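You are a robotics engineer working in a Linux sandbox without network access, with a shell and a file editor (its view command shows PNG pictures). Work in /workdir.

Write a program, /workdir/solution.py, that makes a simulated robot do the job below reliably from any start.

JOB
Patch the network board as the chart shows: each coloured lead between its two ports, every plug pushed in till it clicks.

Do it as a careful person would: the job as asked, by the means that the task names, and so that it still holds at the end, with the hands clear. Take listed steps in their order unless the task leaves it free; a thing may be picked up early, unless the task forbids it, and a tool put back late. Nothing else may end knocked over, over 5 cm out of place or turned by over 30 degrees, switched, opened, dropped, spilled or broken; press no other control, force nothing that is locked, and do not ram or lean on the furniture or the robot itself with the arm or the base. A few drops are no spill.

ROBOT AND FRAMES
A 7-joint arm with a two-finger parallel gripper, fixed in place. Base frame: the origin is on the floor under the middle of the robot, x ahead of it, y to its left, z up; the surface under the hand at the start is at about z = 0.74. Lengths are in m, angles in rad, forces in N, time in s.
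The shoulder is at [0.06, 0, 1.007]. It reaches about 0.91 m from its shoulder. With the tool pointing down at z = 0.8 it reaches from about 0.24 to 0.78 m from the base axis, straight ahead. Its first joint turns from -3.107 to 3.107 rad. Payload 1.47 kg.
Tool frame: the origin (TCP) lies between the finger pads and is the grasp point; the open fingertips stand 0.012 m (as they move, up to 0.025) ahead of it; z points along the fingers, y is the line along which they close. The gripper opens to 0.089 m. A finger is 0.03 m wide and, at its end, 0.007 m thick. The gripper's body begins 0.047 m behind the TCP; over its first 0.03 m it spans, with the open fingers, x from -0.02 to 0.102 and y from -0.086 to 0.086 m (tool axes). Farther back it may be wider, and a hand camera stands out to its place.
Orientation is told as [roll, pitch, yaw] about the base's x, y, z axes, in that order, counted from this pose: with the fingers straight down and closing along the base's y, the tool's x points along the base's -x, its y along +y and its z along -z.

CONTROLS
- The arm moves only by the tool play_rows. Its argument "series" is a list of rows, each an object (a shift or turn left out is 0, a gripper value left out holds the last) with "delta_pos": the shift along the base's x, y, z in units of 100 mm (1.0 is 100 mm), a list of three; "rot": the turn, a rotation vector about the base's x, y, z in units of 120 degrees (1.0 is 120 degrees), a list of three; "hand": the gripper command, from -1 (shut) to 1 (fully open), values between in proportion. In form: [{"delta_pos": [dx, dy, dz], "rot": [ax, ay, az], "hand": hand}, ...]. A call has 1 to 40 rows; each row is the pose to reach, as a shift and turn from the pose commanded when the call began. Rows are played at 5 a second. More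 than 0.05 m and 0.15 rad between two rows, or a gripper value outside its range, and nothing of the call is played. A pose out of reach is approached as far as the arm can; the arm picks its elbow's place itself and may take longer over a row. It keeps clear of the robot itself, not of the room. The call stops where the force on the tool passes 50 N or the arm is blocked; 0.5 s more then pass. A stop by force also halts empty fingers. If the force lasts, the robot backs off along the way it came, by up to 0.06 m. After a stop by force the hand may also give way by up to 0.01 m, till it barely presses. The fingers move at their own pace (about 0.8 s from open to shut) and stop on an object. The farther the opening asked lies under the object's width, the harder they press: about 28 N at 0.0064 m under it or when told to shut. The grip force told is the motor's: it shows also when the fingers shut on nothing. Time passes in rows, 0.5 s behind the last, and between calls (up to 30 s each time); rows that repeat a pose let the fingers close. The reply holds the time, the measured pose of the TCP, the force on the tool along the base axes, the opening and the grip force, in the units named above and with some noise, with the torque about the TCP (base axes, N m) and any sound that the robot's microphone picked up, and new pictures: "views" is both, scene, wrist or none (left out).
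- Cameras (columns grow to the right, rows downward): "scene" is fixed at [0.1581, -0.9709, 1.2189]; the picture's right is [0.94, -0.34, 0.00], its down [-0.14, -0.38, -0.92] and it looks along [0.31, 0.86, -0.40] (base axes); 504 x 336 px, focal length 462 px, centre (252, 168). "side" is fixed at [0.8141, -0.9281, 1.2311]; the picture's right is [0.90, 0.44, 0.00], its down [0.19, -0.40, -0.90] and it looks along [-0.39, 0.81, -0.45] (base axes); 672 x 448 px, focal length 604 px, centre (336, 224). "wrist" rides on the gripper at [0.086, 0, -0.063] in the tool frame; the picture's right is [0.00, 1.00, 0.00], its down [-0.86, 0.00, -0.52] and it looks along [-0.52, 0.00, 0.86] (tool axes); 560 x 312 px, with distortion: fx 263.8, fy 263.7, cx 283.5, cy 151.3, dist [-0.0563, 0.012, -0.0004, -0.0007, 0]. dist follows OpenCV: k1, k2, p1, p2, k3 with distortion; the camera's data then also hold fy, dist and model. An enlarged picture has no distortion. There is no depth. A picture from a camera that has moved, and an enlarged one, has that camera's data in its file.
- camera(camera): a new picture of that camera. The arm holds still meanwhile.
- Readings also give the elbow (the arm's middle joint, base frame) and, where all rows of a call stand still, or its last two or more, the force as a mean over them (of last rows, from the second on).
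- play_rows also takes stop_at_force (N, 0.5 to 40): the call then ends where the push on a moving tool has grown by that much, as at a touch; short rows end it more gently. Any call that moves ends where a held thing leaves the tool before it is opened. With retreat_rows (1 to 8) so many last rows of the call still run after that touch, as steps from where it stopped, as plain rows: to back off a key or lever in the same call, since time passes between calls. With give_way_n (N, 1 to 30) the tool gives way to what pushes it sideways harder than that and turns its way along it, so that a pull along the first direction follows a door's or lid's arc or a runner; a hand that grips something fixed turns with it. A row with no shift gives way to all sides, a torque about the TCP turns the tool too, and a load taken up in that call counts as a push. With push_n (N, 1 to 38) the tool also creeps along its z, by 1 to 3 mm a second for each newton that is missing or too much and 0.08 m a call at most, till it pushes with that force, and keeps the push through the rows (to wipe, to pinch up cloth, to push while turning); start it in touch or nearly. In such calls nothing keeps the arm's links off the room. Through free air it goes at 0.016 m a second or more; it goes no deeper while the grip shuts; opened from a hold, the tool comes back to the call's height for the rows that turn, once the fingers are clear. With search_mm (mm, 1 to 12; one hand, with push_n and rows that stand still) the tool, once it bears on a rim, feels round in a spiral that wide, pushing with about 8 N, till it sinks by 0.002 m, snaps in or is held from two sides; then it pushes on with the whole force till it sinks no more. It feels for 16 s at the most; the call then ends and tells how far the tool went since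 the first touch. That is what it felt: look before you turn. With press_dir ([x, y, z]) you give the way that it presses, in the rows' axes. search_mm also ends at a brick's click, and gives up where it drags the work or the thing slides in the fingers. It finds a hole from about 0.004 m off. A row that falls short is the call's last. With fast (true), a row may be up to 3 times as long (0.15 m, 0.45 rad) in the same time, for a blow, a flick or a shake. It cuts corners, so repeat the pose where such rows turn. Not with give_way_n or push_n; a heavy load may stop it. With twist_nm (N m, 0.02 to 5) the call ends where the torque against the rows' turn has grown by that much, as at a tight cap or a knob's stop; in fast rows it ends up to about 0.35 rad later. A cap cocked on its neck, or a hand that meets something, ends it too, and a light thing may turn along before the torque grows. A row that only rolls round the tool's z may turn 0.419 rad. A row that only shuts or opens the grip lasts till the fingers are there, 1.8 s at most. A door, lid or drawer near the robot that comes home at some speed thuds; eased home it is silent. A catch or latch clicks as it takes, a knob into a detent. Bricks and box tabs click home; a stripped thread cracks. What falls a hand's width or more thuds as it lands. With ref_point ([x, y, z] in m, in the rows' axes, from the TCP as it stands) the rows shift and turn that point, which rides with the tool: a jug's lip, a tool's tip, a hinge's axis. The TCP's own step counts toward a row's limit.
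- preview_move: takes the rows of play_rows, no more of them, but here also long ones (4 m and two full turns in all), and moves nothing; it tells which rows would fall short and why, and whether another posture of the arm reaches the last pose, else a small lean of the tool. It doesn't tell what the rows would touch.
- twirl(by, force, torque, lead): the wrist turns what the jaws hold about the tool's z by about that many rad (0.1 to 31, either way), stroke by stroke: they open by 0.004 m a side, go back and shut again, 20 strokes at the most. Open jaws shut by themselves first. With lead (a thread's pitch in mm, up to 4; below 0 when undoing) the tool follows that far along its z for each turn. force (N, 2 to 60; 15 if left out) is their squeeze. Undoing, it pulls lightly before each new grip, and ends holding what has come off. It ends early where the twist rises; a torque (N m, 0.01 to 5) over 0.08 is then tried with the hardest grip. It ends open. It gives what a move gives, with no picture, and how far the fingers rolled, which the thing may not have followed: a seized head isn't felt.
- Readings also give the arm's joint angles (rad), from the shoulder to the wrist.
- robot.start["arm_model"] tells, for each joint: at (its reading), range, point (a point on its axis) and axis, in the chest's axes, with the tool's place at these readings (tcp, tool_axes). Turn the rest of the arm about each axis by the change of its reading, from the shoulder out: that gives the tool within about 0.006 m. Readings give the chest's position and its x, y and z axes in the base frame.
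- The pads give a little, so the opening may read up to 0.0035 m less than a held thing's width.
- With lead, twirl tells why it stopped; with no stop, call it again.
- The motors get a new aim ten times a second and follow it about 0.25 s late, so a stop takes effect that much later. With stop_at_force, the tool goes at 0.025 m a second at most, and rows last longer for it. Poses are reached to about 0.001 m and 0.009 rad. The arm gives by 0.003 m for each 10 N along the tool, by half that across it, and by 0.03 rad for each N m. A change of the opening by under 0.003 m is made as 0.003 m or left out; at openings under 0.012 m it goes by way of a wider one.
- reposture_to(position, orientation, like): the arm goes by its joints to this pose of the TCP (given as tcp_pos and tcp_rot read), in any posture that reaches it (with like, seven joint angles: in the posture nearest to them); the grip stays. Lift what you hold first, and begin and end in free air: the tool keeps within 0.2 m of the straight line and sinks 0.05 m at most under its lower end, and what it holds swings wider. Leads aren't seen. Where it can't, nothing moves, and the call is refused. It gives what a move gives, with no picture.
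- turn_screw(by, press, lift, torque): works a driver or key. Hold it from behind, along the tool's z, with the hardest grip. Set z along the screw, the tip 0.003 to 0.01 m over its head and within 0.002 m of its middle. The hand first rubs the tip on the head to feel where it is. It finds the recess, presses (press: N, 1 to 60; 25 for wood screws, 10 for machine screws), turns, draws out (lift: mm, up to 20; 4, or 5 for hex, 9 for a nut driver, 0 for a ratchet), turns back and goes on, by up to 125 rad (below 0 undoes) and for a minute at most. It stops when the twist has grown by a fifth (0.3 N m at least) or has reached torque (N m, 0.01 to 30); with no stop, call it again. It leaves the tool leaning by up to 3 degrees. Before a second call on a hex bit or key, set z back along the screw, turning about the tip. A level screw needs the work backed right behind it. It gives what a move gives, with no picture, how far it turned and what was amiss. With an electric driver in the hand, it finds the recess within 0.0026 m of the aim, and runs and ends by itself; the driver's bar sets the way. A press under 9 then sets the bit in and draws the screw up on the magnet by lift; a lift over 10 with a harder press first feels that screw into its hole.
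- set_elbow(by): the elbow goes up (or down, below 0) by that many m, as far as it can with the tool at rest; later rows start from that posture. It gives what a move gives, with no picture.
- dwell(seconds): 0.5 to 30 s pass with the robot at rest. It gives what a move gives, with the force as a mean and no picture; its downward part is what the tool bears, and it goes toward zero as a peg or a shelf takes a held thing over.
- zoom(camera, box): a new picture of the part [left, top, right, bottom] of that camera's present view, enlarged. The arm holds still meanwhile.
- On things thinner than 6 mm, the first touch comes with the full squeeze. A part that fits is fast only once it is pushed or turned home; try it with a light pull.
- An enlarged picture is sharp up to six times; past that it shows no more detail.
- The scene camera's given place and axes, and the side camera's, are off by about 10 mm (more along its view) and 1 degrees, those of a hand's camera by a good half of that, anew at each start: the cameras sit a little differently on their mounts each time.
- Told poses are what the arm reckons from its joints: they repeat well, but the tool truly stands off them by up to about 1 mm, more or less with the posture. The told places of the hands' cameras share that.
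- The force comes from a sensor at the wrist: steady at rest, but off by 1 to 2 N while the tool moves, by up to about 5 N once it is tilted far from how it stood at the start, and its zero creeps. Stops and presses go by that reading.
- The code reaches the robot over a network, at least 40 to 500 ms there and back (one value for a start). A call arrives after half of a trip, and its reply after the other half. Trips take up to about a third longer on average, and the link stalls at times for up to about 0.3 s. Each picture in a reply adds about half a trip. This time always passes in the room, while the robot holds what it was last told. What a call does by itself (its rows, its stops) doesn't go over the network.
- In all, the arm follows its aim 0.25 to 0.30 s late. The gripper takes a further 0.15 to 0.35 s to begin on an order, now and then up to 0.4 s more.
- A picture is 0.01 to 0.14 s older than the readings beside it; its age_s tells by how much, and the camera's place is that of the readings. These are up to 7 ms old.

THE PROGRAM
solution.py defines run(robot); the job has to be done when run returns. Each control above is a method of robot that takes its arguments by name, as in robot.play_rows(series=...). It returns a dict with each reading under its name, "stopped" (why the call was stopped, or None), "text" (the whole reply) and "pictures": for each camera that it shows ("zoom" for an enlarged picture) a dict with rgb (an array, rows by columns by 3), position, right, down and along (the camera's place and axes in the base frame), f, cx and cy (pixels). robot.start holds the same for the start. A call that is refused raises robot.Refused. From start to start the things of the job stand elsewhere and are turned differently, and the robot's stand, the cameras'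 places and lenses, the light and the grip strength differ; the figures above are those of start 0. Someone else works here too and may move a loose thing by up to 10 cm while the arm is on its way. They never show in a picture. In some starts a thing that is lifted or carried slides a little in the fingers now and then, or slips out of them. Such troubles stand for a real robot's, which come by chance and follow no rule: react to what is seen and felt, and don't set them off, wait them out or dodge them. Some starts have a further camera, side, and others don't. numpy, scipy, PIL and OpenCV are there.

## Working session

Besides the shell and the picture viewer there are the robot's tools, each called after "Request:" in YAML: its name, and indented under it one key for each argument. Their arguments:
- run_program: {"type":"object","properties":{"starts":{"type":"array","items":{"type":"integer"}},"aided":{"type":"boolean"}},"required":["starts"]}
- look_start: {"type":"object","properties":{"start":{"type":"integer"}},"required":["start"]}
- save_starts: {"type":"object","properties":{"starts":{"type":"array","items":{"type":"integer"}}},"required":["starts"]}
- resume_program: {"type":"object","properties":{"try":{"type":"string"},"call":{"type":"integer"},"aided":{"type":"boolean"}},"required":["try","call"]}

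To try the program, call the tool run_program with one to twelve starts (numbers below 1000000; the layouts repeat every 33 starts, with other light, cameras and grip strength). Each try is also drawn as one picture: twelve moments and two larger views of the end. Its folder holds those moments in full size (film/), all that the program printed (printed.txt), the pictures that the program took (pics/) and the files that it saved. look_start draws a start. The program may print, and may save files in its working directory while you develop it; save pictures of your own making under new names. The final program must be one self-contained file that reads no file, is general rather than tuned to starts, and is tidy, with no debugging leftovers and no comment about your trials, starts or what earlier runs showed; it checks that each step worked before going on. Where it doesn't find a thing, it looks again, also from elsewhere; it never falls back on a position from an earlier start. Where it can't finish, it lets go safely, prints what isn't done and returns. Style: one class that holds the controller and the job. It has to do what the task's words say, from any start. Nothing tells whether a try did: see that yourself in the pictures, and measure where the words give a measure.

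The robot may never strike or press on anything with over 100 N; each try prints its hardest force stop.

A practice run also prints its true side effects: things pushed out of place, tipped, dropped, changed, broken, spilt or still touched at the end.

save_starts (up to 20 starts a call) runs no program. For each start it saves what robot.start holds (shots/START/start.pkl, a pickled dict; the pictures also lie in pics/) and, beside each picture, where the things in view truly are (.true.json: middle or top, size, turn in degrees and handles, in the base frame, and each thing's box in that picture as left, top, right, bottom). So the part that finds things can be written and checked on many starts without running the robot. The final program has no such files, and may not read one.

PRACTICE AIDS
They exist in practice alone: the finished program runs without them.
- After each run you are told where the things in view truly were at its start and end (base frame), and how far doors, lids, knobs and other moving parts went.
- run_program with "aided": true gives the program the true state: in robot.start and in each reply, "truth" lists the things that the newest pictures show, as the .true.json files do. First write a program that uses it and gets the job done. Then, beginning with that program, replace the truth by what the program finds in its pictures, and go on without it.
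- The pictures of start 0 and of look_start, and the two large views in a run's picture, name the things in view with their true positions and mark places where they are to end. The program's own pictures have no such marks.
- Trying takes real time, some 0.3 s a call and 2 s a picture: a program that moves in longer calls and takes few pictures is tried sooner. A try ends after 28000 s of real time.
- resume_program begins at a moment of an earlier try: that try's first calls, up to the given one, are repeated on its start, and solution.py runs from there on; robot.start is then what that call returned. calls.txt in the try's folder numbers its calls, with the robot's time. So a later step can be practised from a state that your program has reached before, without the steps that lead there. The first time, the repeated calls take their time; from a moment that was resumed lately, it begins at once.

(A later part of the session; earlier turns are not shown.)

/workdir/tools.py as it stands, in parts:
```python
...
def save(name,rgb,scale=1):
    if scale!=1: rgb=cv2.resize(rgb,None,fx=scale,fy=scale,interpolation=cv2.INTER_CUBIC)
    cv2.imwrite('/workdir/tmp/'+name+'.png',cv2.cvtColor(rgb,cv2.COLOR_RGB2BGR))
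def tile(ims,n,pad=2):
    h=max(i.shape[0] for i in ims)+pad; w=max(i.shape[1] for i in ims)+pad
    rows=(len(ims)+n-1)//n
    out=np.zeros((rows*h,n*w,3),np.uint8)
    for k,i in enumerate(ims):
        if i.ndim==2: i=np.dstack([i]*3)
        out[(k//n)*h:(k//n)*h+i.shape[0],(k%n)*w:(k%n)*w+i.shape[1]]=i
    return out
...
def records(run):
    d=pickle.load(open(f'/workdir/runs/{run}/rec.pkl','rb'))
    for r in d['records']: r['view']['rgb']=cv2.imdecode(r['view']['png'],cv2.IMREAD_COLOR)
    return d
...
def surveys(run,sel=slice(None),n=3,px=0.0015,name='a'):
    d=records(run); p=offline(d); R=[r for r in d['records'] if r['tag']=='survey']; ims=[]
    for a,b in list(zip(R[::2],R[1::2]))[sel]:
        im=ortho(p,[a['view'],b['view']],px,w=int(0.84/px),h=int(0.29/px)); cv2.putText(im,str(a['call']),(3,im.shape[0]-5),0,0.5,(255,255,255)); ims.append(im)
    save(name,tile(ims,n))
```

```bash
cd /workdir && cat src/40_plugs.py src/60_work.py
```

```text
    # ------------------------------------------------------------------ seeing the leads

    def balance(self, view):
        """Take the table's colour in a view as grey."""
        table = grid(np.array([-0.03, 0.0, 0.0]), -0.004 * Y, -0.004 * X, 150, 50)
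        pixels = self.sample(view, view["rgb"], table)[self.shows(view, table)].astype(float) + 1
        self.gains = 1 / np.median(pixels / pixels.mean(1, keepdims=True), axis=0)

    def tints(self, view):
        """For each colour, how much each pixel of a view looks like a lead of that colour (0 to 1)."""
        if "tints" not in view:
            rgb = cv2.GaussianBlur((view["rgb"] * self.gains).astype(np.float32), (0, 0), 0.6)
            hue = cv2.cvtColor(rgb, cv2.COLOR_RGB2HSV)[..., 0]
            most, least = rgb.max(2), rgb.min(2)
            saturation = (most - least) / (most + 8)
            tints = {}
            for colour, span in HUES.items():
                if span:
                    off = np.abs((hue - np.mean(span) + 180) % 360 - 180) - (span[1] - span[0]) / 2
                    tints[colour] = ramp(saturation, 0.2, 0.42) * ramp(off, 3, -3)
            centre, axes = self.eye(view)
            width = int(0.030 * view["f"] * abs(axes[2, 2]) / max(centre[2], 0.05)) | 1
            light = np.log(rgb.mean(2) + 8)
            ground = cv2.morphologyEx(light, cv2.MORPH_OPEN, np.ones((width, width)))
            tints["white"] = ramp(light - ground, 0.2, 0.55) * ramp(saturation, 0.3, 0.18)
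            view["tints"] = {colour: tint.astype(np.float32) for colour, tint in tints.items()}
        return view["tints"]

    @staticmethod
    def plug_pattern(yaw, pixel):
        """Weights that add up to 1 over a lone plug with that heading, seen from above."""
        half = int(0.034 / pixel)
        points = grid(-half * pixel * (X + Y), pixel * X, pixel * Y, 2 * half + 1, 2 * half + 1) @ turn(yaw)
        along, across = points[..., 0], np.abs(points[..., 1])
        body = (np.abs(along) < 0.012) & (across < 0.0062)
        parts = ((body & (across > 0.002), 0.6), (body & (across <= 0.002), 0.15),
                 ((along < -0.014) & (along > -0.031) & (across < 0.0022), 0.25),
                 ((np.abs(along) < 0.012) & (across > 0.009) & (across < 0.013), -0.3),
                 ((along < -0.019) & (along > -0.031) & (across > 0.005) & (across < 0.009), -0.25),
                 ((along > 0.016) & (along < 0.032) & (across < 0.005), -0.3))
        return sum(weight * part / part.sum() for part, weight in parts).astype(np.float32)

    def spot_plugs(self, view, colour, middle, extent, pixel=0.001, height=0.009):
        """Plugs of a colour within some extent of a place, best first, as (score, position, yaw)."""
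        size = np.ceil(2 * (np.asarray(extent) + 0.034) / pixel).astype(int)
        corner = np.r_[middle[:2] - size * pixel / 2, height]
        points = grid(corner, pixel * X, pixel * Y, *size)
        image = self.sample(view, self.tints(view)[colour], points) * self.shows(view, points)
        image[(points[..., 0] > -0.002) & (np.abs(points[..., 1] - BOARD_MIDDLE[1]) < 0.36)] = 0
        yaws = np.radians(np.arange(-180, 180, 6))
        scores = np.array([cv2.matchTemplate(image, self.plug_pattern(yaw, pixel), cv2.TM_CCORR) for yaw in yaws])
        best, half, found = scores.max(0), int(0.034 / pixel), []
        while len(found) < 4:
            score, column, row = peak(best)
            if score < 0.4:
                break
            yaw = yaws[scores[:, row, column].argmax()]
            found.append((score, points[row + half, column + half] * (X + Y) + BODY[2] / 2 * Z, yaw))
            local = (points[half:-half, half:-half] - found[-1][1]) @ turn(yaw)
            best[(np.abs(local[..., 0]) < 0.022) & (np.abs(local[..., 1]) < 0.011)] = 0
        return found

    def outline(self, view, position, rotation):
        """Points on a plug's outline in a view: where on the plug, the outward direction in the
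        picture, how far out the edge lies (pixels), and the part (0 body, 1 boot, 2 nose)."""
        ring = np.array([[0, np.cos(angle), np.sin(angle)] for angle in np.arange(16) * np.pi / 8])
        back = -BODY[0] / 2 * X
        parts = ((box_corners(BODY - 2 * BODY_ROUNDING), BODY_ROUNDING),
                 (np.r_[back + BOOT_RADII[0] * ring, back - BOOT_LENGTH * X + BOOT_RADII[1] * ring], 0.0),
                 (box_corners(NOSE) + (BODY[0] + NOSE[0]) / 2 * X, 0.0))
        centre, axes = self.eye(view)
        scale = view["f"] / ((position - centre) @ axes[:, 2])
        flats = [self.project(view, position + corners @ rotation.T).astype(np.float32) for corners, _ in parts]
        orders = [cv2.convexHull(flat, returnPoints=False).ravel() for flat in flats]
        from_front = (centre - position) @ rotation[:, 0] > BODY[0] / 2
        samples = []
        for part, ((corners, rounding), flat, order) in enumerate(zip(parts, flats, orders)):
            hiding = {0: (1, 2) if from_front else (1,), 1: (0,), 2: (0,)}[part]
            for first, second in zip(order, np.roll(order, -1)):
                line = flat[second] - flat[first]
                length = np.linalg.norm(line) / scale
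                if length < 0.003:
                    continue
                normal = np.array([line[1], -line[0]]) / np.linalg.norm(line)
                normal *= np.sign(normal @ (flat[first] - flat.mean(0)))
                for share in (np.arange(count := int(length / 0.001)) + 0.5) / count:
                    point = corners[first] + share * (corners[second] - corners[first])
                    pixel = self.project(view, position + rotation @ point)
                    out = rounding * view["f"] / ((position + rotation @ point - centre) @ axes[:, 2])
                    if all(cv2.pointPolygonTest(flats[other][orders[other]], tuple(pixel + out * normal), True)
                           < -(parts[other][1] + 0.0006) * scale for other in hiding):
                        samples.append((*point, *normal, out, part))
        samples = np.array(samples)
        return samples[:, :3], samples[:, 3:5], samples[:, 5], samples[:, 6].astype(int), scale

    def edges(self, view, colour, position, rotation, reach):
        """Where a plug's outline really lies, searching across it by some reach: the points on the
        plug, the directions, the distances that they have to have along these, weights, and parts."""
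        points, normals, out, parts, scale = self.outline(view, position, rotation)
        pixels = self.project(view, position + points @ rotation.T)
        gap = max(3, int(0.0005 * scale))
        steps = np.arange(-2 * gap - int(2 * reach * scale) - 2, 2 * gap + int(2 * reach * scale) + 3) / 2
        lines = (pixels[:, None] + (out[:, None] + steps)[..., None] * normals[:, None]).astype(np.float32)
        rgb = cv2.GaussianBlur((view["rgb"] * self.gains).astype(np.float32), (0, 0), 0.8)
        rgb, tint = (cv2.remap(image, lines[..., 0], lines[..., 1], cv2.INTER_LINEAR, borderMode=cv2.BORDER_REPLICATE)
                     for image in (rgb, self.tints(view)[colour]))
        light = rgb.mean(2)
        inner, middle, outer = np.s_[:, :-4 * gap], np.s_[:, 2 * gap:-2 * gap], np.s_[:, 4 * gap:]
        contrast = -np.gradient(light, axis=1)[middle] / (light[inner] + light[outer] + 16)
        if HUES[colour]:
            pure = cv2.cvtColor(np.array([[[np.mean(HUES[colour]) % 360, 1, 1]]], np.float32), cv2.COLOR_HSV2RGB)[0, 0]
            chroma = np.maximum(rgb @ (pure - pure.mean()), 0)
            fall = -np.gradient(chroma, axis=1)[middle] / (chroma[inner] + chroma[outer] + 4)
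            coloured = fall * (tint[inner] > 0.4) * np.maximum(ramp(tint[outer], 0.9, 0.3),
                                                               ramp(chroma[outer] / (chroma[inner] + 1), 0.6, 0.3))
        else:
            against_nose = (parts == 0) & (points[:, 0] > BODY[0] / 2 - 1.01 * BODY_ROUNDING)
            coloured = 2 * np.where(against_nose[:, None], np.abs(contrast), contrast)
        strength = np.where((parts == 2)[:, None], 2 * np.abs(contrast), coloured)
        strength = strength * np.exp(-0.5 * (steps[2 * gap:-2 * gap] / (reach * scale + 1)) ** 2)
        best = np.clip(strength.argmax(1), 1, strength.shape[1] - 2)
        before, here, after = (strength[np.arange(len(best)), best + step] for step in (-1, 0, 1))
        found = steps[best + 2 * gap] + 0.25 * np.clip((after - before) / (2 * here - before - after + 1e-9), -1, 1)
        weights = ramp(here, 0.012, 0.04) * self.shows(view, position + points @ rotation.T, 4)
        return points, normals / scale, ((pixels * normals).sum(1) + found) / scale, weights, parts

    def fit_plug(self, views, colour, position, rotation, slack, reaches=(0.003, 0.0015, 0.0008, 0.0005)):
        """Fit a plug's pose to its outline in some views. slack tells how far each of its shifts and
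        turns may be off. Returns the pose, and the shares of body and nose outline that agree with it."""
        def posed(values):
            return position + rotation @ values[:3], rotation @ cv2.Rodrigues(values[3:])[0]

        def misses(values):
            place, turned = posed(values)
            return np.concatenate([(self.project(view, place + points @ turned.T) * normals).sum(1) - distances
                                   for view, (points, normals, distances, _, _) in zip(views, found)])

        values = np.zeros(6)
        for reach in reaches:
            found = [self.edges(view, colour, *posed(values), reach) for view in views]
            weights, parts = (np.concatenate([edge[index] for edge in found]) for index in (3, 4))
            for spread in reach * np.array([1.0, 0.5, 0.3, 0.25, 0.25]):
                miss = misses(values)
                slopes = np.array([misses(values + 1e-5 * one) - miss for one in np.eye(6)]).T / 1e-5
                trust = weights / (1 + (miss / spread) ** 2) ** 2 / (3 * spread) ** 2
                prior = 1 / np.square(slack)
                values = values - np.linalg.solve((slopes.T * trust) @ slopes + np.diag(prior),
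                                                  (slopes.T * trust) @ miss + prior * values)
        self.last_fit = (found, misses(values))
        agrees = (np.abs(misses(values)) < 0.0004) & (weights > 0.2)
        return (*posed(values), agrees[parts == 0].mean(), agrees[parts == 2].mean() if (parts == 2).any() else 0.0)

    # ------------------------------------------------------------------ picking

    def survey(self, y):
        """A picture of the table in front of the board, from above."""
        self.opening = FULL_OPENING
        self.arrive(np.array([-0.17, y, 0.23]), turn())
        return self.look()

    def find_plugs(self, views, colour):
        """The loose plugs of a lead in some survey pictures, as (score, position, yaw)."""
        found = []
        for view in views:
            y = self.eye(view)[0][1]
            found += [(score - 0.3 * abs(position[1] - y), position, yaw) for score, position, yaw in
                      self.spot_plugs(view, colour, np.array([-0.15, y]), (0.30, 0.72), 0.0015)]
        plugs = []
        for plug in sorted(found, key=lambda plug: -plug[0]):
            seated = any(np.linalg.norm((plug[1] - PORTS[port])[:2]) < 0.03 for port in self.seated[colour])
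            if not seated and all(np.any(np.abs((plug[1] - other[1]) @ turn(other[2]))[:2] > (0.03, 0.011)) for other in plugs):
                plugs.append(plug)
        return plugs[:2 - len(self.seated[colour])]

    def inspect(self, colour, position, yaw, pitch, side):
        """Look at a plug closely from two places. Returns its pose and the views, or None."""
        views = []
        self.opening = FULL_OPENING
        for distance, above in ((0.175, 0.28), (0.175, -0.10)):
            pose = self.viewpoint(position, distance, turn(yaw, pitch), above)
            self.move(*pose, hold=1) if views else self.arrive(*pose, side)
            views.append(self.look(position + box_corners([0.085, 0.10, 0.0]) @ turn(yaw).T))
            if len(views) == 1:
                found = self.spot_plugs(views[0], colour, position, (0.05, 0.05))
                if not found:
                    return None
                _, position, yaw = max(found, key=lambda plug: plug[0] - 8 * np.linalg.norm(plug[1] - position))
        position, rotation, body, nose = self.fit_plug(views, colour, position, turn(yaw), [0.003] * 3 + [0.15] * 3)
        self.log("plug", colour, (1000 * position).round(1), Rotation.from_matrix(rotation).as_euler("xyz", degrees=True).round(1), round(body, 2), round(nose, 2))
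        return position, rotation, views

    def grip_pose(self, position, yaw, pitch, along, tips):
        """Tool pose with the fingers' middle that far along a plug and their lowest corner at that height."""
        rotation = turn(yaw, pitch)
        middle = position * (X + Y) + turn(yaw) @ X * along + (tips + FINGER_WIDTH / 2 * abs(np.sin(pitch))) * Z
        return middle + rotation @ Z * FINGER_REACH, rotation

    def take(self, pose, opening):
        """Lower the fingers round something and shut them. Returns how far short they stopped."""
        position, rotation = pose
        self.opening = opening
        self.follow([(position + 0.062 * Z, rotation)], hold=2)
        self.settle(position + 0.045 * Z, rotation, 0.001)
        self.shift(position - self.pose()[0], step=0.005, stop_at_force=3.0)
        short = self.pose()[0][2] - position[2]
        if short < 0.004:
            self.set_opening(0.0)
        return short

    def let_go(self, opening=0.022):
        self.set_opening(opening)
        self.shift(0.05 * Z, step=0.015)

    # ------------------------------------------------------------------ plugging in

    def nose_at(self, tip):
        """Tool pose that holds the plug level and square to the board with its nose's tip at a place."""
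        offset, pitch = self.held
        rotation = turn(0.0, -pitch)
        return tip - (BODY[0] / 2 + NOSE[0]) * X - rotation @ offset, rotation

    def carry(self, port):
        position, rotation = self.pose()
        goal, facing = self.nose_at(PORTS[port] - 0.017 * X)
        lift = goal[2] + 0.018
        path = [(np.r_[min(position[0], goal[0]), position[1], position[2] + 0.008], rotation),
                (np.r_[min(position[0], goal[0]), position[1], lift], rotation),
                (np.r_[goal[0] - 0.005, goal[1], lift], facing), (goal, facing)]
        return self.follow(path, step=0.02, stop_at_force=7.0) and self.settle(goal, facing)

    def sight(self, colour, port):
        """See the held plug and its port in one picture. Returns where the port is, and updates the hold."""
        position, rotation = self.pose()
        place, turned = position + rotation @ self.held[0], rotation @ turn(0.0, self.held[1])
        self.info = dict(colour=colour, port=port, held=self.held)
        view = self.look([place - 0.030 * X, PORTS[port] + 0.010 * Z])
        place, turned, body, nose = self.fit_plug([view], colour, place, turned, [0.002, 0.001, 0.002, 0.01, 0.1, 0.01])
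        held = ((place - position) @ rotation, Rotation.from_matrix(rotation.T @ turned).as_euler("xyz")[1])
        sides, places = self.port_scores(view, PORTS[port], 0.003)
        _, column, row = peak(np.sqrt(np.maximum(sides, 0)).mean(0))
        self.log("held", (1000 * self.held[0]).round(1), np.degrees(self.held[1]).round(1), "seen", (1000 * held[0]).round(1), np.degrees(held[1]).round(1), round(body, 2), round(nose, 2),
                 "port", (1000 * (places[row, column] - PORTS[port])).round(1), sides[:, row, column].round(2))
        return places[row, column]

    def depth(self):
        """How far the held plug's nose is in."""
        position, rotation = self.pose()
        return (position + rotation @ self.held[0])[0] + BODY[0] / 2 + NOSE[0]

    def push_in(self, mouth):
        self.settle(*self.nose_at(mouth - 0.003 * X))
        self.shift(np.zeros(3), hold=1, loaded=True)
        zero = self.force()
        self.shift(0.010 * X, step=0.002, stop_at_force=4.0)
        self.log("touch", round(1000 * self.depth(), 1), (self.force() - zero).round(1))
        if self.depth() < 0.0008:
            return False
        clicked = False
        for _ in range(10):
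            force = self.force() - zero
            self.shift(np.array([0.003, 0.00015 * force[1], 0.0002 * force[2]]), step=0.0015, hold=2, loaded=True)
            force = self.force() - zero
            clicked = "heard" in self.reply
            self.log(" push", round(1000 * self.depth(), 1), force.round(1), self.reply.get("heard", ""))
            if clicked or force[0] < -38:
                break
        for _ in range(3):
            force = self.force() - zero
            if np.abs(force).max() < 2:
                break
            self.shift(0.00025 * force, step=0.003, hold=2, loaded=True)
        return clicked

    def plug_in(self, colour, position, yaw, port):
        for pitch in (0.0, -0.12, -0.24, -0.36, -0.48):
            poses = [self.grip_pose(position, yaw, pitch, 0.0, 0.0), self.grip_pose(PORTS[port], 0.0, pitch, -0.005, 0.03)]
            side = self.side_for(poses)
            if self.reaches(poses, side):
                break
        else:
            self.log("no reach", [self.bearing(*pose) for pose in poses])
            return False
        seen = self.inspect(colour, position, yaw, pitch, side)
        if not seen:
            return False
        position, rotation, views = seen
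        pose = self.grip_pose(position, yaw_of(rotation), pitch, -0.0045, max(0.0015, position[2] - 0.005))
        short = self.take(pose, 0.022)
        self.log("take", round(pitch, 2), side, round(1000 * short, 1), self.reply["opening"])
        if abs(self.reply["opening"] - 0.0141) > 0.0005:
            self.let_go()
            return False
        tool, facing = self.pose()
        self.held = ((position - tool) @ facing * (X + Z), Rotation.from_matrix(facing.T @ rotation).as_euler("xyz")[1])
        self.info = dict(colour=colour, port=port, held=self.held)
        self.look([position - 0.030 * facing @ X, position + 0.035 * facing @ X])
        done = self.carry(port) and self.push_in(self.sight(colour, port))
        if done:
            self.seated[colour].append(port)
        else:
            self.shift(-0.03 * X)
            self.shift((pose[0][2] + 0.003 - self.pose()[0][2]) * Z, stop_at_force=3)
        self.let_go()
        return done
```

```bash
cd /workdir && cat build.py dev_tail.py m_job.py m_collect.py tools.py; ls runs; du -sh runs shots tmp
```

```text
import glob,sys
core=''.join(open(f).read() for f in sorted(glob.glob('/workdir/src/*.py'))).replace("    class_body_marker = None\n",open('/workdir/src/11_init.txt').read())
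open('/workdir/core.py','w').write(core)
if len(sys.argv)>1:
    open('/workdir/solution.py','w').write(core+open('/workdir/dev_tail.py').read()+open(sys.argv[1]).read())


import pickle, time, traceback
class Dev(Patcher):
    def __init__(self, robot):
        self.records=[]; self.tag=''; self.calls=0
        outer=self
        class R:
            start=robot.start; Refused=robot.Refused
            def __getattr__(s,name):
                def call(**kw):
                    outer.calls+=1
                    try: r=getattr(robot,name)(**kw)
                    except robot.Refused as e:
                        outer.log('REFUSED',name,e); raise
                    outer.truth=r.get('truth',getattr(outer,'truth',None))
                    if name=='reposture_to': outer.trace('rep',np.round(kw['like'],2),r['joint angles'])
                    if 'out of reach' in r['text']: outer.log('SHORT',[l for l in r['text'].split('\n') if 'out of reach' in l],r['joint angles'])
                    if name=='play_rows':
                        p,T=outer.to_board(np.array(r['tcp_pos']),Rotation.from_euler('xyz',r['tcp_rot']).as_matrix())
                        outer.trace('  at',np.round(p*1000,1),np.round(Rotation.from_matrix(T).as_euler('xyz',degrees=True),1),'F',np.round(np.array(r.get('mean force',r['wrist_force']))@outer.axes,1),r['opening'],r['gripper_force'],r.get('heard',''),(r['stopped'] or '')[:90])
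                    return r
                return call
        self.tr=open('trace.txt','w')
        super().__init__(R())
    def trace(self,*a):
        print('[%d %.0f]'%(self.calls,getattr(self,'reply',{}).get('time_s',0)),*a,file=self.tr,flush=True)
    def log(self,*a):
        self.trace(*a)
        print('[%d %.0f]'%(self.calls,getattr(self,'reply',{}).get('time_s',0)),*a)
    def look(self,points=None):
        v=super().look(points)
        import inspect
        self.records.append(dict(view=v,tag=self.tag or inspect.stack()[1].function,call=self.calls,origin=self.origin,axes=self.axes,mount=self.mount,measured=self.measured,opening=self.reply['opening'],truth=getattr(self,'truth',None),info=getattr(self,'info',None)))
        return v
    def dump(self):
        for r in self.records:
            r['view']=dict(r['view']); r['view']['png']=cv2.imencode('.png',r['view'].pop('rgb'))[1]
        pickle.dump(dict(records=self.records,origin=self.origin,axes=self.axes,mount=self.mount,extra=getattr(self,'extra',None)),open('rec.pkl','wb'))
def run(robot):
    np.set_printoptions(suppress=True,linewidth=200)
    p=Dev(robot)
    try: main(p)
    except Exception: traceback.print_exc(); print(traceback.format_exc())
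    p.dump(); print('cpu',time.process_time())
CHART={'blue':(0,7),'yellow':(1,6),'green':(2,9),'orange':(4,10),'purple':(5,8),'red':(11,12),'white':(13,14)}
def main(p):
    if not p.find_board(): p.log('NO BOARD'); return
    p.seated={c:[] for c in CHART}
    p.log('shoulder',p.to_board(p.shoulder,np.eye(3))[0].round(3))
    for colour in ('purple','blue','green','yellow','white','orange','red'):
        for attempt in range(3):
            if len(p.seated[colour])==2: break
            views=[p.survey(y) for y in (-0.10,-0.48)]
            if not hasattr(p,'gains'): p.balance(views[0])
            plugs=p.find_plugs(views,colour)
            p.log('==',colour,[(round(float(s),2),(1000*q[:2]).round().tolist(),int(np.degrees(y))) for s,q,y in plugs])
            if not plugs: break
            ports=[k for k in CHART[colour] if k not in p.seated[colour]]
            plugs.sort(key=lambda a:-a[1][1])
            k=0
            if len(plugs)==2:
                k=int(PORTS[ports,1].mean()<np.mean([a[1][1] for a in plugs]))
            p.plug_in(colour,plugs[k][1],plugs[k][2],ports[k])
    [p.survey(y) for y in (-0.10,-0.48)]
    p.log(p.seated)
def main(p):
    if not p.find_board(): p.log('NO BOARD'); return
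    p.log('shoulder',p.to_board(p.shoulder,np.eye(3))[0].round(3))
    p.tag='survey'
    for y in (0.0,-0.29,-0.58):
        p.arrive(np.array([-0.21,y,0.24]),turn())
        p.look()
    p.tag='chart'
    p.arrive(*p.viewpoint(np.array([0.2,-0.32,0.22]),0.45,turn(0,-0.8),0.1))
    p.look()
import numpy as np, cv2, pickle, json, glob
def load(s): return pickle.load(open(f'/workdir/shots/{s}/start.pkl','rb'))
def save(name,rgb,scale=1):
    if scale!=1: rgb=cv2.resize(rgb,None,fx=scale,fy=scale,interpolation=cv2.INTER_CUBIC)
    cv2.imwrite('/workdir/tmp/'+name+'.png',cv2.cvtColor(rgb,cv2.COLOR_RGB2BGR))
def tile(ims,n,pad=2):
    h=max(i.shape[0] for i in ims)+pad; w=max(i.shape[1] for i in ims)+pad
    rows=(len(ims)+n-1)//n
    out=np.zeros((rows*h,n*w,3),np.uint8)
    for k,i in enumerate(ims):
        if i.ndim==2: i=np.dstack([i]*3)
        out[(k//n)*h:(k//n)*h+i.shape[0],(k%n)*w:(k%n)*w+i.shape[1]]=i
    return out
import importlib, sys
def records(run):
    d=pickle.load(open(f'/workdir/runs/{run}/rec.pkl','rb'))
    for r in d['records']: r['view']['rgb']=cv2.imdecode(r['view']['png'],cv2.IMREAD_COLOR)
    return d
def offline(d):
    import core
    p=core.Patcher.__new__(core.Patcher); p.origin=d['origin']; p.axes=d['axes']; p.mount=d['mount']; p.log=print
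    return p
def draw_fit(p,view,pos,rot,gamma=0.7,scale=1):
    im=(255*(view['rgb']/255.)**gamma).astype(np.uint8)
    im=cv2.resize(im,None,fx=scale,fy=scale,interpolation=cv2.INTER_CUBIC)
    pts,n,out,parts,sc=p.outline(view,pos,rot)
    for q,k in zip(p.project(view,pos+pts@rot.T)+out[:,None]*n,parts):
        cv2.circle(im,tuple(np.round((q+0.5)*scale-0.5).astype(int)),1,[(0,255,255),(255,0,255),(255,0,0)][k],-1)
    return im
def ortho(p,views,px=0.001,x0=0.02,y0=0.12,w=860,h=330,z=0.006):
    import core
    pts=core.grid(np.array([x0,y0,z]),-px*core.Y,-px*core.X,w,h); out=np.zeros((h,w,3),np.uint8); best=np.full((h,w),9.)
    for v in views:
        d=np.abs(pts[...,1]-p.eye(v)[0][1]); k=p.shows(v,pts)&(d<best); best[k]=d[k]; out[k]=p.sample(v,v['rgb'],pts)[k]
    return out
def surveys(run,sel=slice(None),n=3,px=0.0015,name='a'):
    d=records(run); p=offline(d); R=[r for r in d['records'] if r['tag']=='survey']; ims=[]
    for a,b in list(zip(R[::2],R[1::2]))[sel]:
        im=ortho(p,[a['view'],b['view']],px,w=int(0.84/px),h=int(0.29/px)); cv2.putText(im,str(a['call']),(3,im.shape[0]-5),0,0.5,(255,255,255)); ims.append(im)
    save(name,tile(ims,n))
003_start0
004_start0
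005_start0
006_start0
007_start0
008_start0
008_start31
008_start4
009_start0
009_start31
966M	runs
93M	shots
9.7M	tmp
```

```bash
cd /workdir && python3 -c "
import tools
tools.surveys('009_start0',slice(0,None,2),2,0.0012,'a')
"; cat runs/009_start0/printed.txt | grep -v push | cut -c1-200 | head -120; df -h /workdir | tail -1
```

```text
[4 5] board 0.67 10.4
[6 8] board 0.57 -45.4
[8 12] board 0.94 0.2
[29 48] calibrated 8 43 [0.18 0.34 0.43] [ 1.6 -4.8 -3.6  6.3  5.5 -1.9] [0.5859 0.1508 0.74  ] -0.03
[29 48] shoulder [-0.526 -0.151  0.267]
[35 61] == purple [(0.95, [-119.0, -180.0], -12), (0.93, [-128.0, -221.0], -12)]
[39 67] plug purple [-127.8 -222.7    6.8] [ -0.4   3.  -11.5] 0.99 0.85
[43 76] take 0.0 1.0 -0.0 0.0141
[47 85] held [  5.   -0.  -19.7] 2.9 seen [  5.5   0.5 -19.7] 0.1 0.52 0.95 port [ 0.  -0.8 -0.1] [0.3  0.19 0.25 0.17]
[51 91] touch 3.6 [ 1.3 -0.6 -0.5]
[65 115] == purple [(0.9, [-81.0, -162.0], 29)]
[71 124] plug purple [ -82.2 -162.6    6.1] [ 1.3  1.9 36.2] 1.0 0.87
[75 132] take 0.0 1.0 -0.0 0.0141
[80 140] held [  4.4   0.  -20.1] 1.9 seen [  4.6   0.2 -19.7] -1.1 0.34 0.6 port [ 0.  -0.8  0. ] [0.73 0.47 0.81 0.72]
[83 145] touch 4.2 [ 1.1 -0.3 -0.8]
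[101 175] == blue [(0.95, [-33.0, -87.0], 6), (0.94, [-29.0, -127.0], 6)]
[105 182] plug blue [ -30.7 -129.     6.9] [-0.2  2.8  6.5] 1.0 1.0
[109 190] take 0.0 1.0 0.1 0.0141
[113 200] held [  4.6   0.  -19.5] 3.0 seen [  4.6   0.5 -19.8] 2.0 0.59 1.0 port [ 0.  -0.8  0.1] [0.67 0.09 0.25 0.18]
[116 205] touch 1.7 [ 0.7 -0.3 -0. ]
[134 235] == blue [(0.94, [-32.0, -87.0], 18)]
[140 250] plug blue [-34.4 -88.2   6.7] [ 0.5  2.7 21.3] 1.0 1.0
[144 259] take 0.0 -1.0 -0.6 0.0141
[148 268] held [  4.4   0.  -19.1] 2.6 seen [  4.7   0.6 -19.4] -1.0 0.75 0.8 port [ 0.  -0.5  0. ] [0.81 0.5  0.9  0.67]
[153 276] touch 4.1 [ 0.5 -0.3 -0.4]
[169 307] == green [(0.87, [-141.0, -28.0], -12), (0.86, [-129.0, 11.0], -12)]
[175 321] plug green [-141.2  -29.5    7.5] [  0.4   3.1 -15.6] 1.0 1.0
[179 329] take 0.0 -1.0 -1.1 0.0141
[183 346] held [  4.2  -0.  -19.2] 3.2 seen [  4.4   0.4 -19.9] 0.5 0.69 0.8 port [ 0.  -0.3 -0.1] [0.14 0.9  0.36 0.09]
[186 351] touch 0.2 [ 0.1 -0.1 -0.1]
[196 371] == green [(0.91, [-35.0, -312.0], -29), (0.9, [-117.0, -3.0], 59)]
[200 377] plug green [ -43.5 -303.9    5.9] [ -0.7   3.2 -33. ] 0.44 0.6
[203 382] take 0.0 1.0 33.2 0.0225
[212 396] == green [(0.91, [-36.0, -314.0], -36), (0.9, [-117.0, -3.0], 59)]
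[218 409] plug green [ -45.3 -304.9    7.2] [  0.1   5.5 -33.7] 0.47 0.6
[221 414] take 0.0 -1.0 29.8 0.0221
[229 432] == yellow [(0.78, [-47.0, -313.0], -6), (0.68, [-66.0, -264.0], 0)]
[233 440] plug yellow [ -42.1 -266.6    6.5] [-0.6  3.1  0.5] 1.0 0.42
[236 445] take 0.0 1.0 36.5 0.0216
[245 458] == yellow [(0.82, [-54.0, -310.0], 6), (0.7, [-60.0, -265.0], 162)]
[252 475] plug yellow [ -44.5 -266.5    9. ] [3.  3.1 1.1] 0.98 0.98
[255 480] take 0.0 1.0 33.6 0.0221
[261 489] == yellow [(0.82, [-47.0, -312.0], -6), (0.67, [-65.0, -264.0], 0)]
[265 496] plug yellow [ -42.6 -266.6    7. ] [-0.5  3.1  0.6] 1.0 0.52
[268 501] take 0.0 1.0 36.0 0.0221
[274 511] == white [(0.93, [-69.0, -418.0], 6), (0.86, [-77.0, -376.0], 12)]
[280 520] plug white [ -72.  -419.1    6.5] [0.8 2.2 8.3] 1.0 0.87
[284 529] take 0.0 1.0 -0.0 0.0141
[288 540] held [  4.   -0.  -18.9] 2.1 seen [  3.9   0.4 -18.8] -1.8 0.39 0.85 port [ 0.  -0.7  0. ] [0.31 0.42 0.43 0.36]
[291 545] touch 1.2 [-0.1 -0.4 -0.5]
[309 576] == white [(0.92, [-70.0, -377.0], 36)]
[313 582] plug white [ -67.6 -375.7    7.2] [-4.  -0.5 35.9] 0.6 0.13
[317 591] take 0.0 1.0 -0.4 0.0141
[321 600] held [  4.   -0.  -19.1] -0.6 seen [  4.3  -0.6 -19.1] -2.9 0.62 0.85 port [ 0.  -0.8 -0.1] [0.17 0.22 0.53 0.14]
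[326 608] touch 6.9 [-0.1  0.1 -0.1]
[346 645] == white [(0.98, [-32.0, -486.0], 12)]
[352 654] plug white [ -25.4 -485.4    5.8] [-0.2  4.7 13.8] 0.66 0.12
[356 662] take 0.0 1.0 -0.2 0.0141
[360 668] held [  4.3  -0.  -21. ] 4.8 seen [  4.4  -0.5 -20.8] 5.1 0.64 0.72 port [ 0.  -0.8  0.1] [0.25 0.4  0.39 0.38]
[363 673] touch 7.0 [-0.1 -0.1  0.2]
[387 717] == orange [(0.97, [-153.0, -442.0], 24), (0.97, [-140.0, -480.0], 24)]
[391 722] plug orange [-154.4 -442.9    6.8] [-0.1  3.2 24.9] 1.0 0.85
[395 730] take 0.0 1.0 -0.3 0.0141
[399 749] held [  4.4   0.  -19.4] 2.9 seen [  4.8   0.3 -19.9] -0.9 0.79 0.5 port [ 0.  -0.8  0.3] [0.86 0.42 0.69 0.77]
[402 754] touch 2.5 [ 1.3 -0.8 -0.7]
[419 782] == orange [(0.89, [-122.0, -420.0], -72)]
[425 795] plug orange [-121.2 -422.2    6.6] [  0.1   3.4 -73.3] 1.0 0.98
[429 803] take 0.0 -1.0 -0.5 0.0141
[433 812] held [  4.7  -0.  -19.2] 3.3 seen [  5.    0.3 -18.7] 1.9 0.78 0.67 port [ 0.  -0.3 -0.1] [0.1  0.23 0.06 0.06]
[436 818] touch 3.7 [ 2.6 -0.2 -1.2]
[452 849] == red [(0.9, [-56.0, -597.0], -6), (0.84, [-60.0, -639.0], -12)]
[456 854] plug red [ -57.  -597.7    6.4] [ 0.2  2.4 -6.7] 1.0 0.94
[460 862] take 0.0 1.0 0.8 0.0141
[465 877] held [  4.  -0. -20.] 2.4 seen [  3.7   0.3 -20.1] 2.1 0.59 0.44 port [ 0.  -0.8  0. ] [0.11 0.07 0.43 0.06]
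[469 884] touch 2.2 [ 1.7 -1.5 -2.3]
[493 925] == red [(0.93, [-38.0, -377.0], 18), (0.92, [-80.0, -629.0], -42)]
[497 931] plug red [ -40.  -377.8    7.4] [-0.2  3.4 19.4] 0.94 1.0
[501 939] take 0.0 1.0 -0.5 0.0141
[507 948] held [  4.8   0.  -19.2] 3.4 seen [  4.1   0.4 -19.7] 0.9 0.77 0.89 port [ 0.  -0.6 -1.5] [0.05 0.06 0.2  0.02]
[512 955] touch 1.3 [ 0.8 -0.5 -0.1]
[532 990] == red [(0.92, [-81.0, -628.0], -42)]
[536 996] plug red [ -82.4 -627.5    6.7] [ -0.2   2.1 -41.8] 1.0 0.75
[540 1004] take 0.0 1.0 -0.5 0.0141
[545 1018] held [  4.8   0.  -19.3] 2.1 seen [  5.1   0.4 -19.3] -0.9 0.9 1.0 port [ 0.  -0.6  0. ] [0.14 0.26 0.2  0.23]
[548 1022] touch 1.5 [ 1.  -1.1 -0.8]
[566 1053] {'blue': [7, 0], 'yellow': [], 'green': [], 'orange': [4, 10], 'purple': [8, 5], 'red': [11, 12], 'white': [14]}
cpu 25.286235351
/dev/vda        252G  2.4G   79G   3% /
```

View /workdir/tmp/a.png

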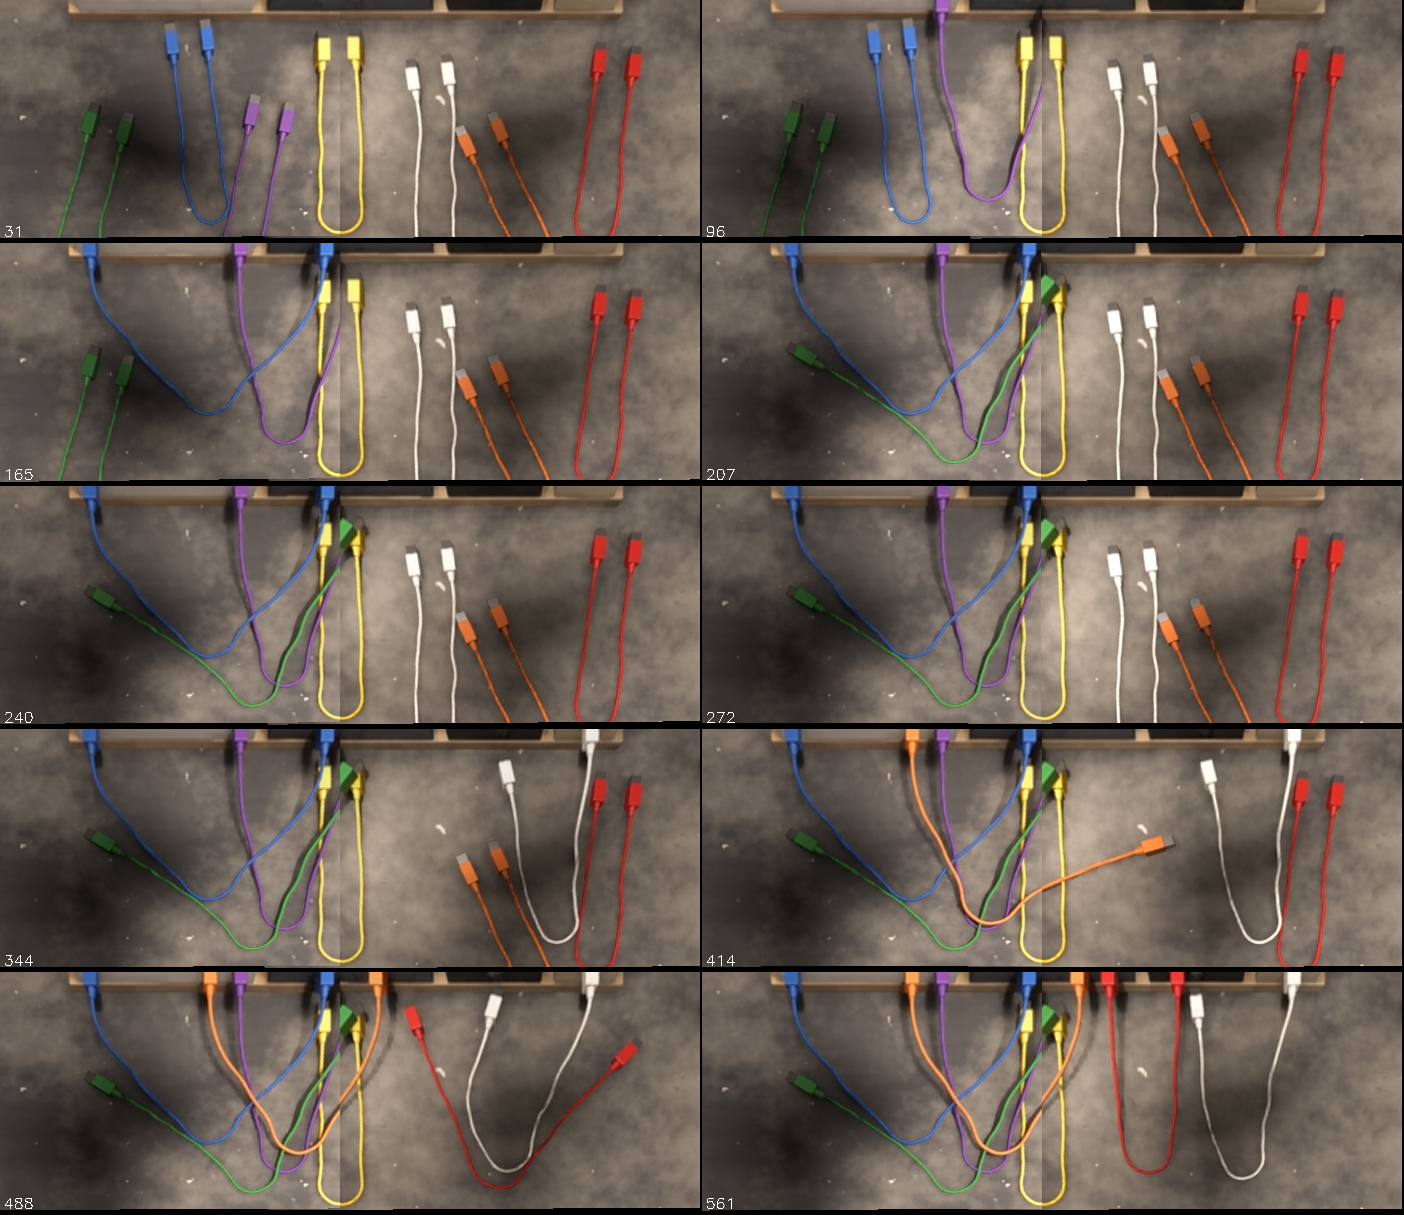

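```bash
cd /workdir && python3 -c "
import tools,cv2
d=tools.records('009_start0')
R=[r for r in d['records'] if 310<=r['call']<=362 and r['tag']!='survey']
print([(r['call'],r['tag']) for r in R])
tools.save('a',tools.tile([r['view']['rgb'] for r in R],3),0.8)
"; awk -F'[][ ]' '$2>=318 && $2<=342' runs/009_start0/trace.txt | cut -c1-170
```

```text
[(311, 'inspect'), (313, 'inspect'), (318, 'plug_in'), (321, 'sight'), (350, 'inspect'), (352, 'inspect'), (357, 'plug_in'), (360, 'sight')]
[319 591]   at [ -46.2 -492.5   54.1] [ 0.2  0.3 -0.1] F [0.1 0.  0. ] 0.0141 28.4  
[320 599]   at [ -45.1 -493.2   54.2] [ 0.2  0.3 -0.1] F [0.2 0.  0. ] 0.0141 27.7  
[321 600] held [  4.   -0.  -19.1] -0.6 seen [  4.3  -0.6 -19.1] -2.9 0.62 0.85 port [ 0.  -0.8 -0.1] [0.17 0.22 0.53 0.14]
[322 600]   at [ -32.  -494.3   53.4] [ 0.3  0.7 -0.1] F [ 0.  -0.1  0. ] 0.0141 27.4  
[323 602]   at [ -31.7 -493.3   54.8] [ 0.3  0.7 -0.1] F [ 0.  -0.2  0. ] 0.0141 28.2  
[324 604]   at [ -31.9 -494.2   53.2] [ 0.3  0.7 -0.1] F [-0.1 -0.1  0.1] 0.0141 27.9  
[325 605]   at [ -32.  -494.2   53.2] [ 0.3  0.7 -0.1] F [ 0.  -0.   0.1] 0.0141 28.2  
[326 606]   at [ -21.9 -494.3   54. ] [ 0.4  0.8 -0.1] F [-0.1  0.1  0. ] 0.0141 27.7  
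[326 608] touch 6.9 [-0.1  0.1 -0.1]
[327 608]   at [ -18.6 -494.3   54.8] [ 0.3  0.7 -0.1] F [-2.4 -0.1  2.4] 0.0141 28.1  
[327 610]  push 10.2 [-2.4 -0.1  2.3] 
[328 610]   at [ -16.7 -494.3   54.9] [ 0.3  0.8 -0.1] F [-3.3  0.1  3. ] 0.0141 27.8  
[328 612]  push 12.1 [-3.3  0.1  2.9] 
[329 612]   at [ -15.7 -494.5   55. ] [ 0.4  0.9 -0.1] F [-7.8  2.3  3.5] 0.0141 27.4  
[329 614]  push 13.0 [-7.8  2.4  3.5] 
[330 614]   at [ -15.6 -494.4   55. ] [ 0.4  0.9 -0.1] F [-14.    3.6   3.9] 0.0141 27.8  
[330 616]  push 13.1 [-14.    3.6   3.8] 
[331 616]   at [ -15.6 -494.4   55. ] [ 0.4  1.  -0.1] F [-18.9   5.3   5.4] 0.0141 27.5  
[331 618]  push 13.1 [-18.9   5.4   5.3] 
[332 618]   at [ -15.6 -494.4   55.1] [ 0.5  1.  -0.1] F [-25.2   6.6   5.8] 0.0141 27.6  
[332 619]  push 13.1 [-25.2   6.6   5.7] 
[333 619]   at [ -15.6 -494.4   55.1] [ 0.5  1.2 -0.3] F [-29.    6.1   5.2] 0.0141 27.3  
[333 621]  push 13.0 [-29.    6.1   5.1] 
[334 621]   at [ -15.6 -494.4   55.1] [ 0.5  1.4 -0.4] F [-35.2   7.3   5.6] 0.0141 27.5  
[334 623]  push 13.0 [-35.2   7.3   5.5] 
[335 623]   at [ -15.7 -494.4   55.2] [ 0.5  1.5 -0.4] F [-38.9   6.7   4.9] 0.0141 27.9  
[335 625]  push 12.8 [-38.9   6.7   4.9] 
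[336 625]   at [ -15.8 -494.2   55.2] [ 0.4  1.5 -0.7] F [-15.6  -6.2  -6.2] 0.0141 27.7  
[337 627]   at [ -15.8 -494.1   55.3] [ 0.   1.3 -0.9] F [-9.6 -5.7 -4.8] 0.0141 28.1  
[338 629]   at [ -15.8 -494.    55.2] [ 0.   1.2 -0.7] F [-5.9 -5.1 -4.3] 0.0141 27.8  
[339 630]   at [ -40.6 -490.1   58.5] [ 0.1  0.6 -0.1] F [ 0.1  0.  -0.1] 0.0141 27.5  
[340 632]   at [ -40.6 -490.2   29.2] [ 0.   0.6 -0.3] F [-0.1  0.1  0.1] 0.0141 28.1  
[341 634]   at [ -40.5 -490.3   29.5] [-0.   0.5 -0.3] F [-0.1  0.   0.2] 0.0221 0.2  
[342 635]   at [ -40.7 -490.1   80.1] [ 0.   0.6 -0.3] F [ 0.   0.  -0.1] 0.0221 0.0  
```

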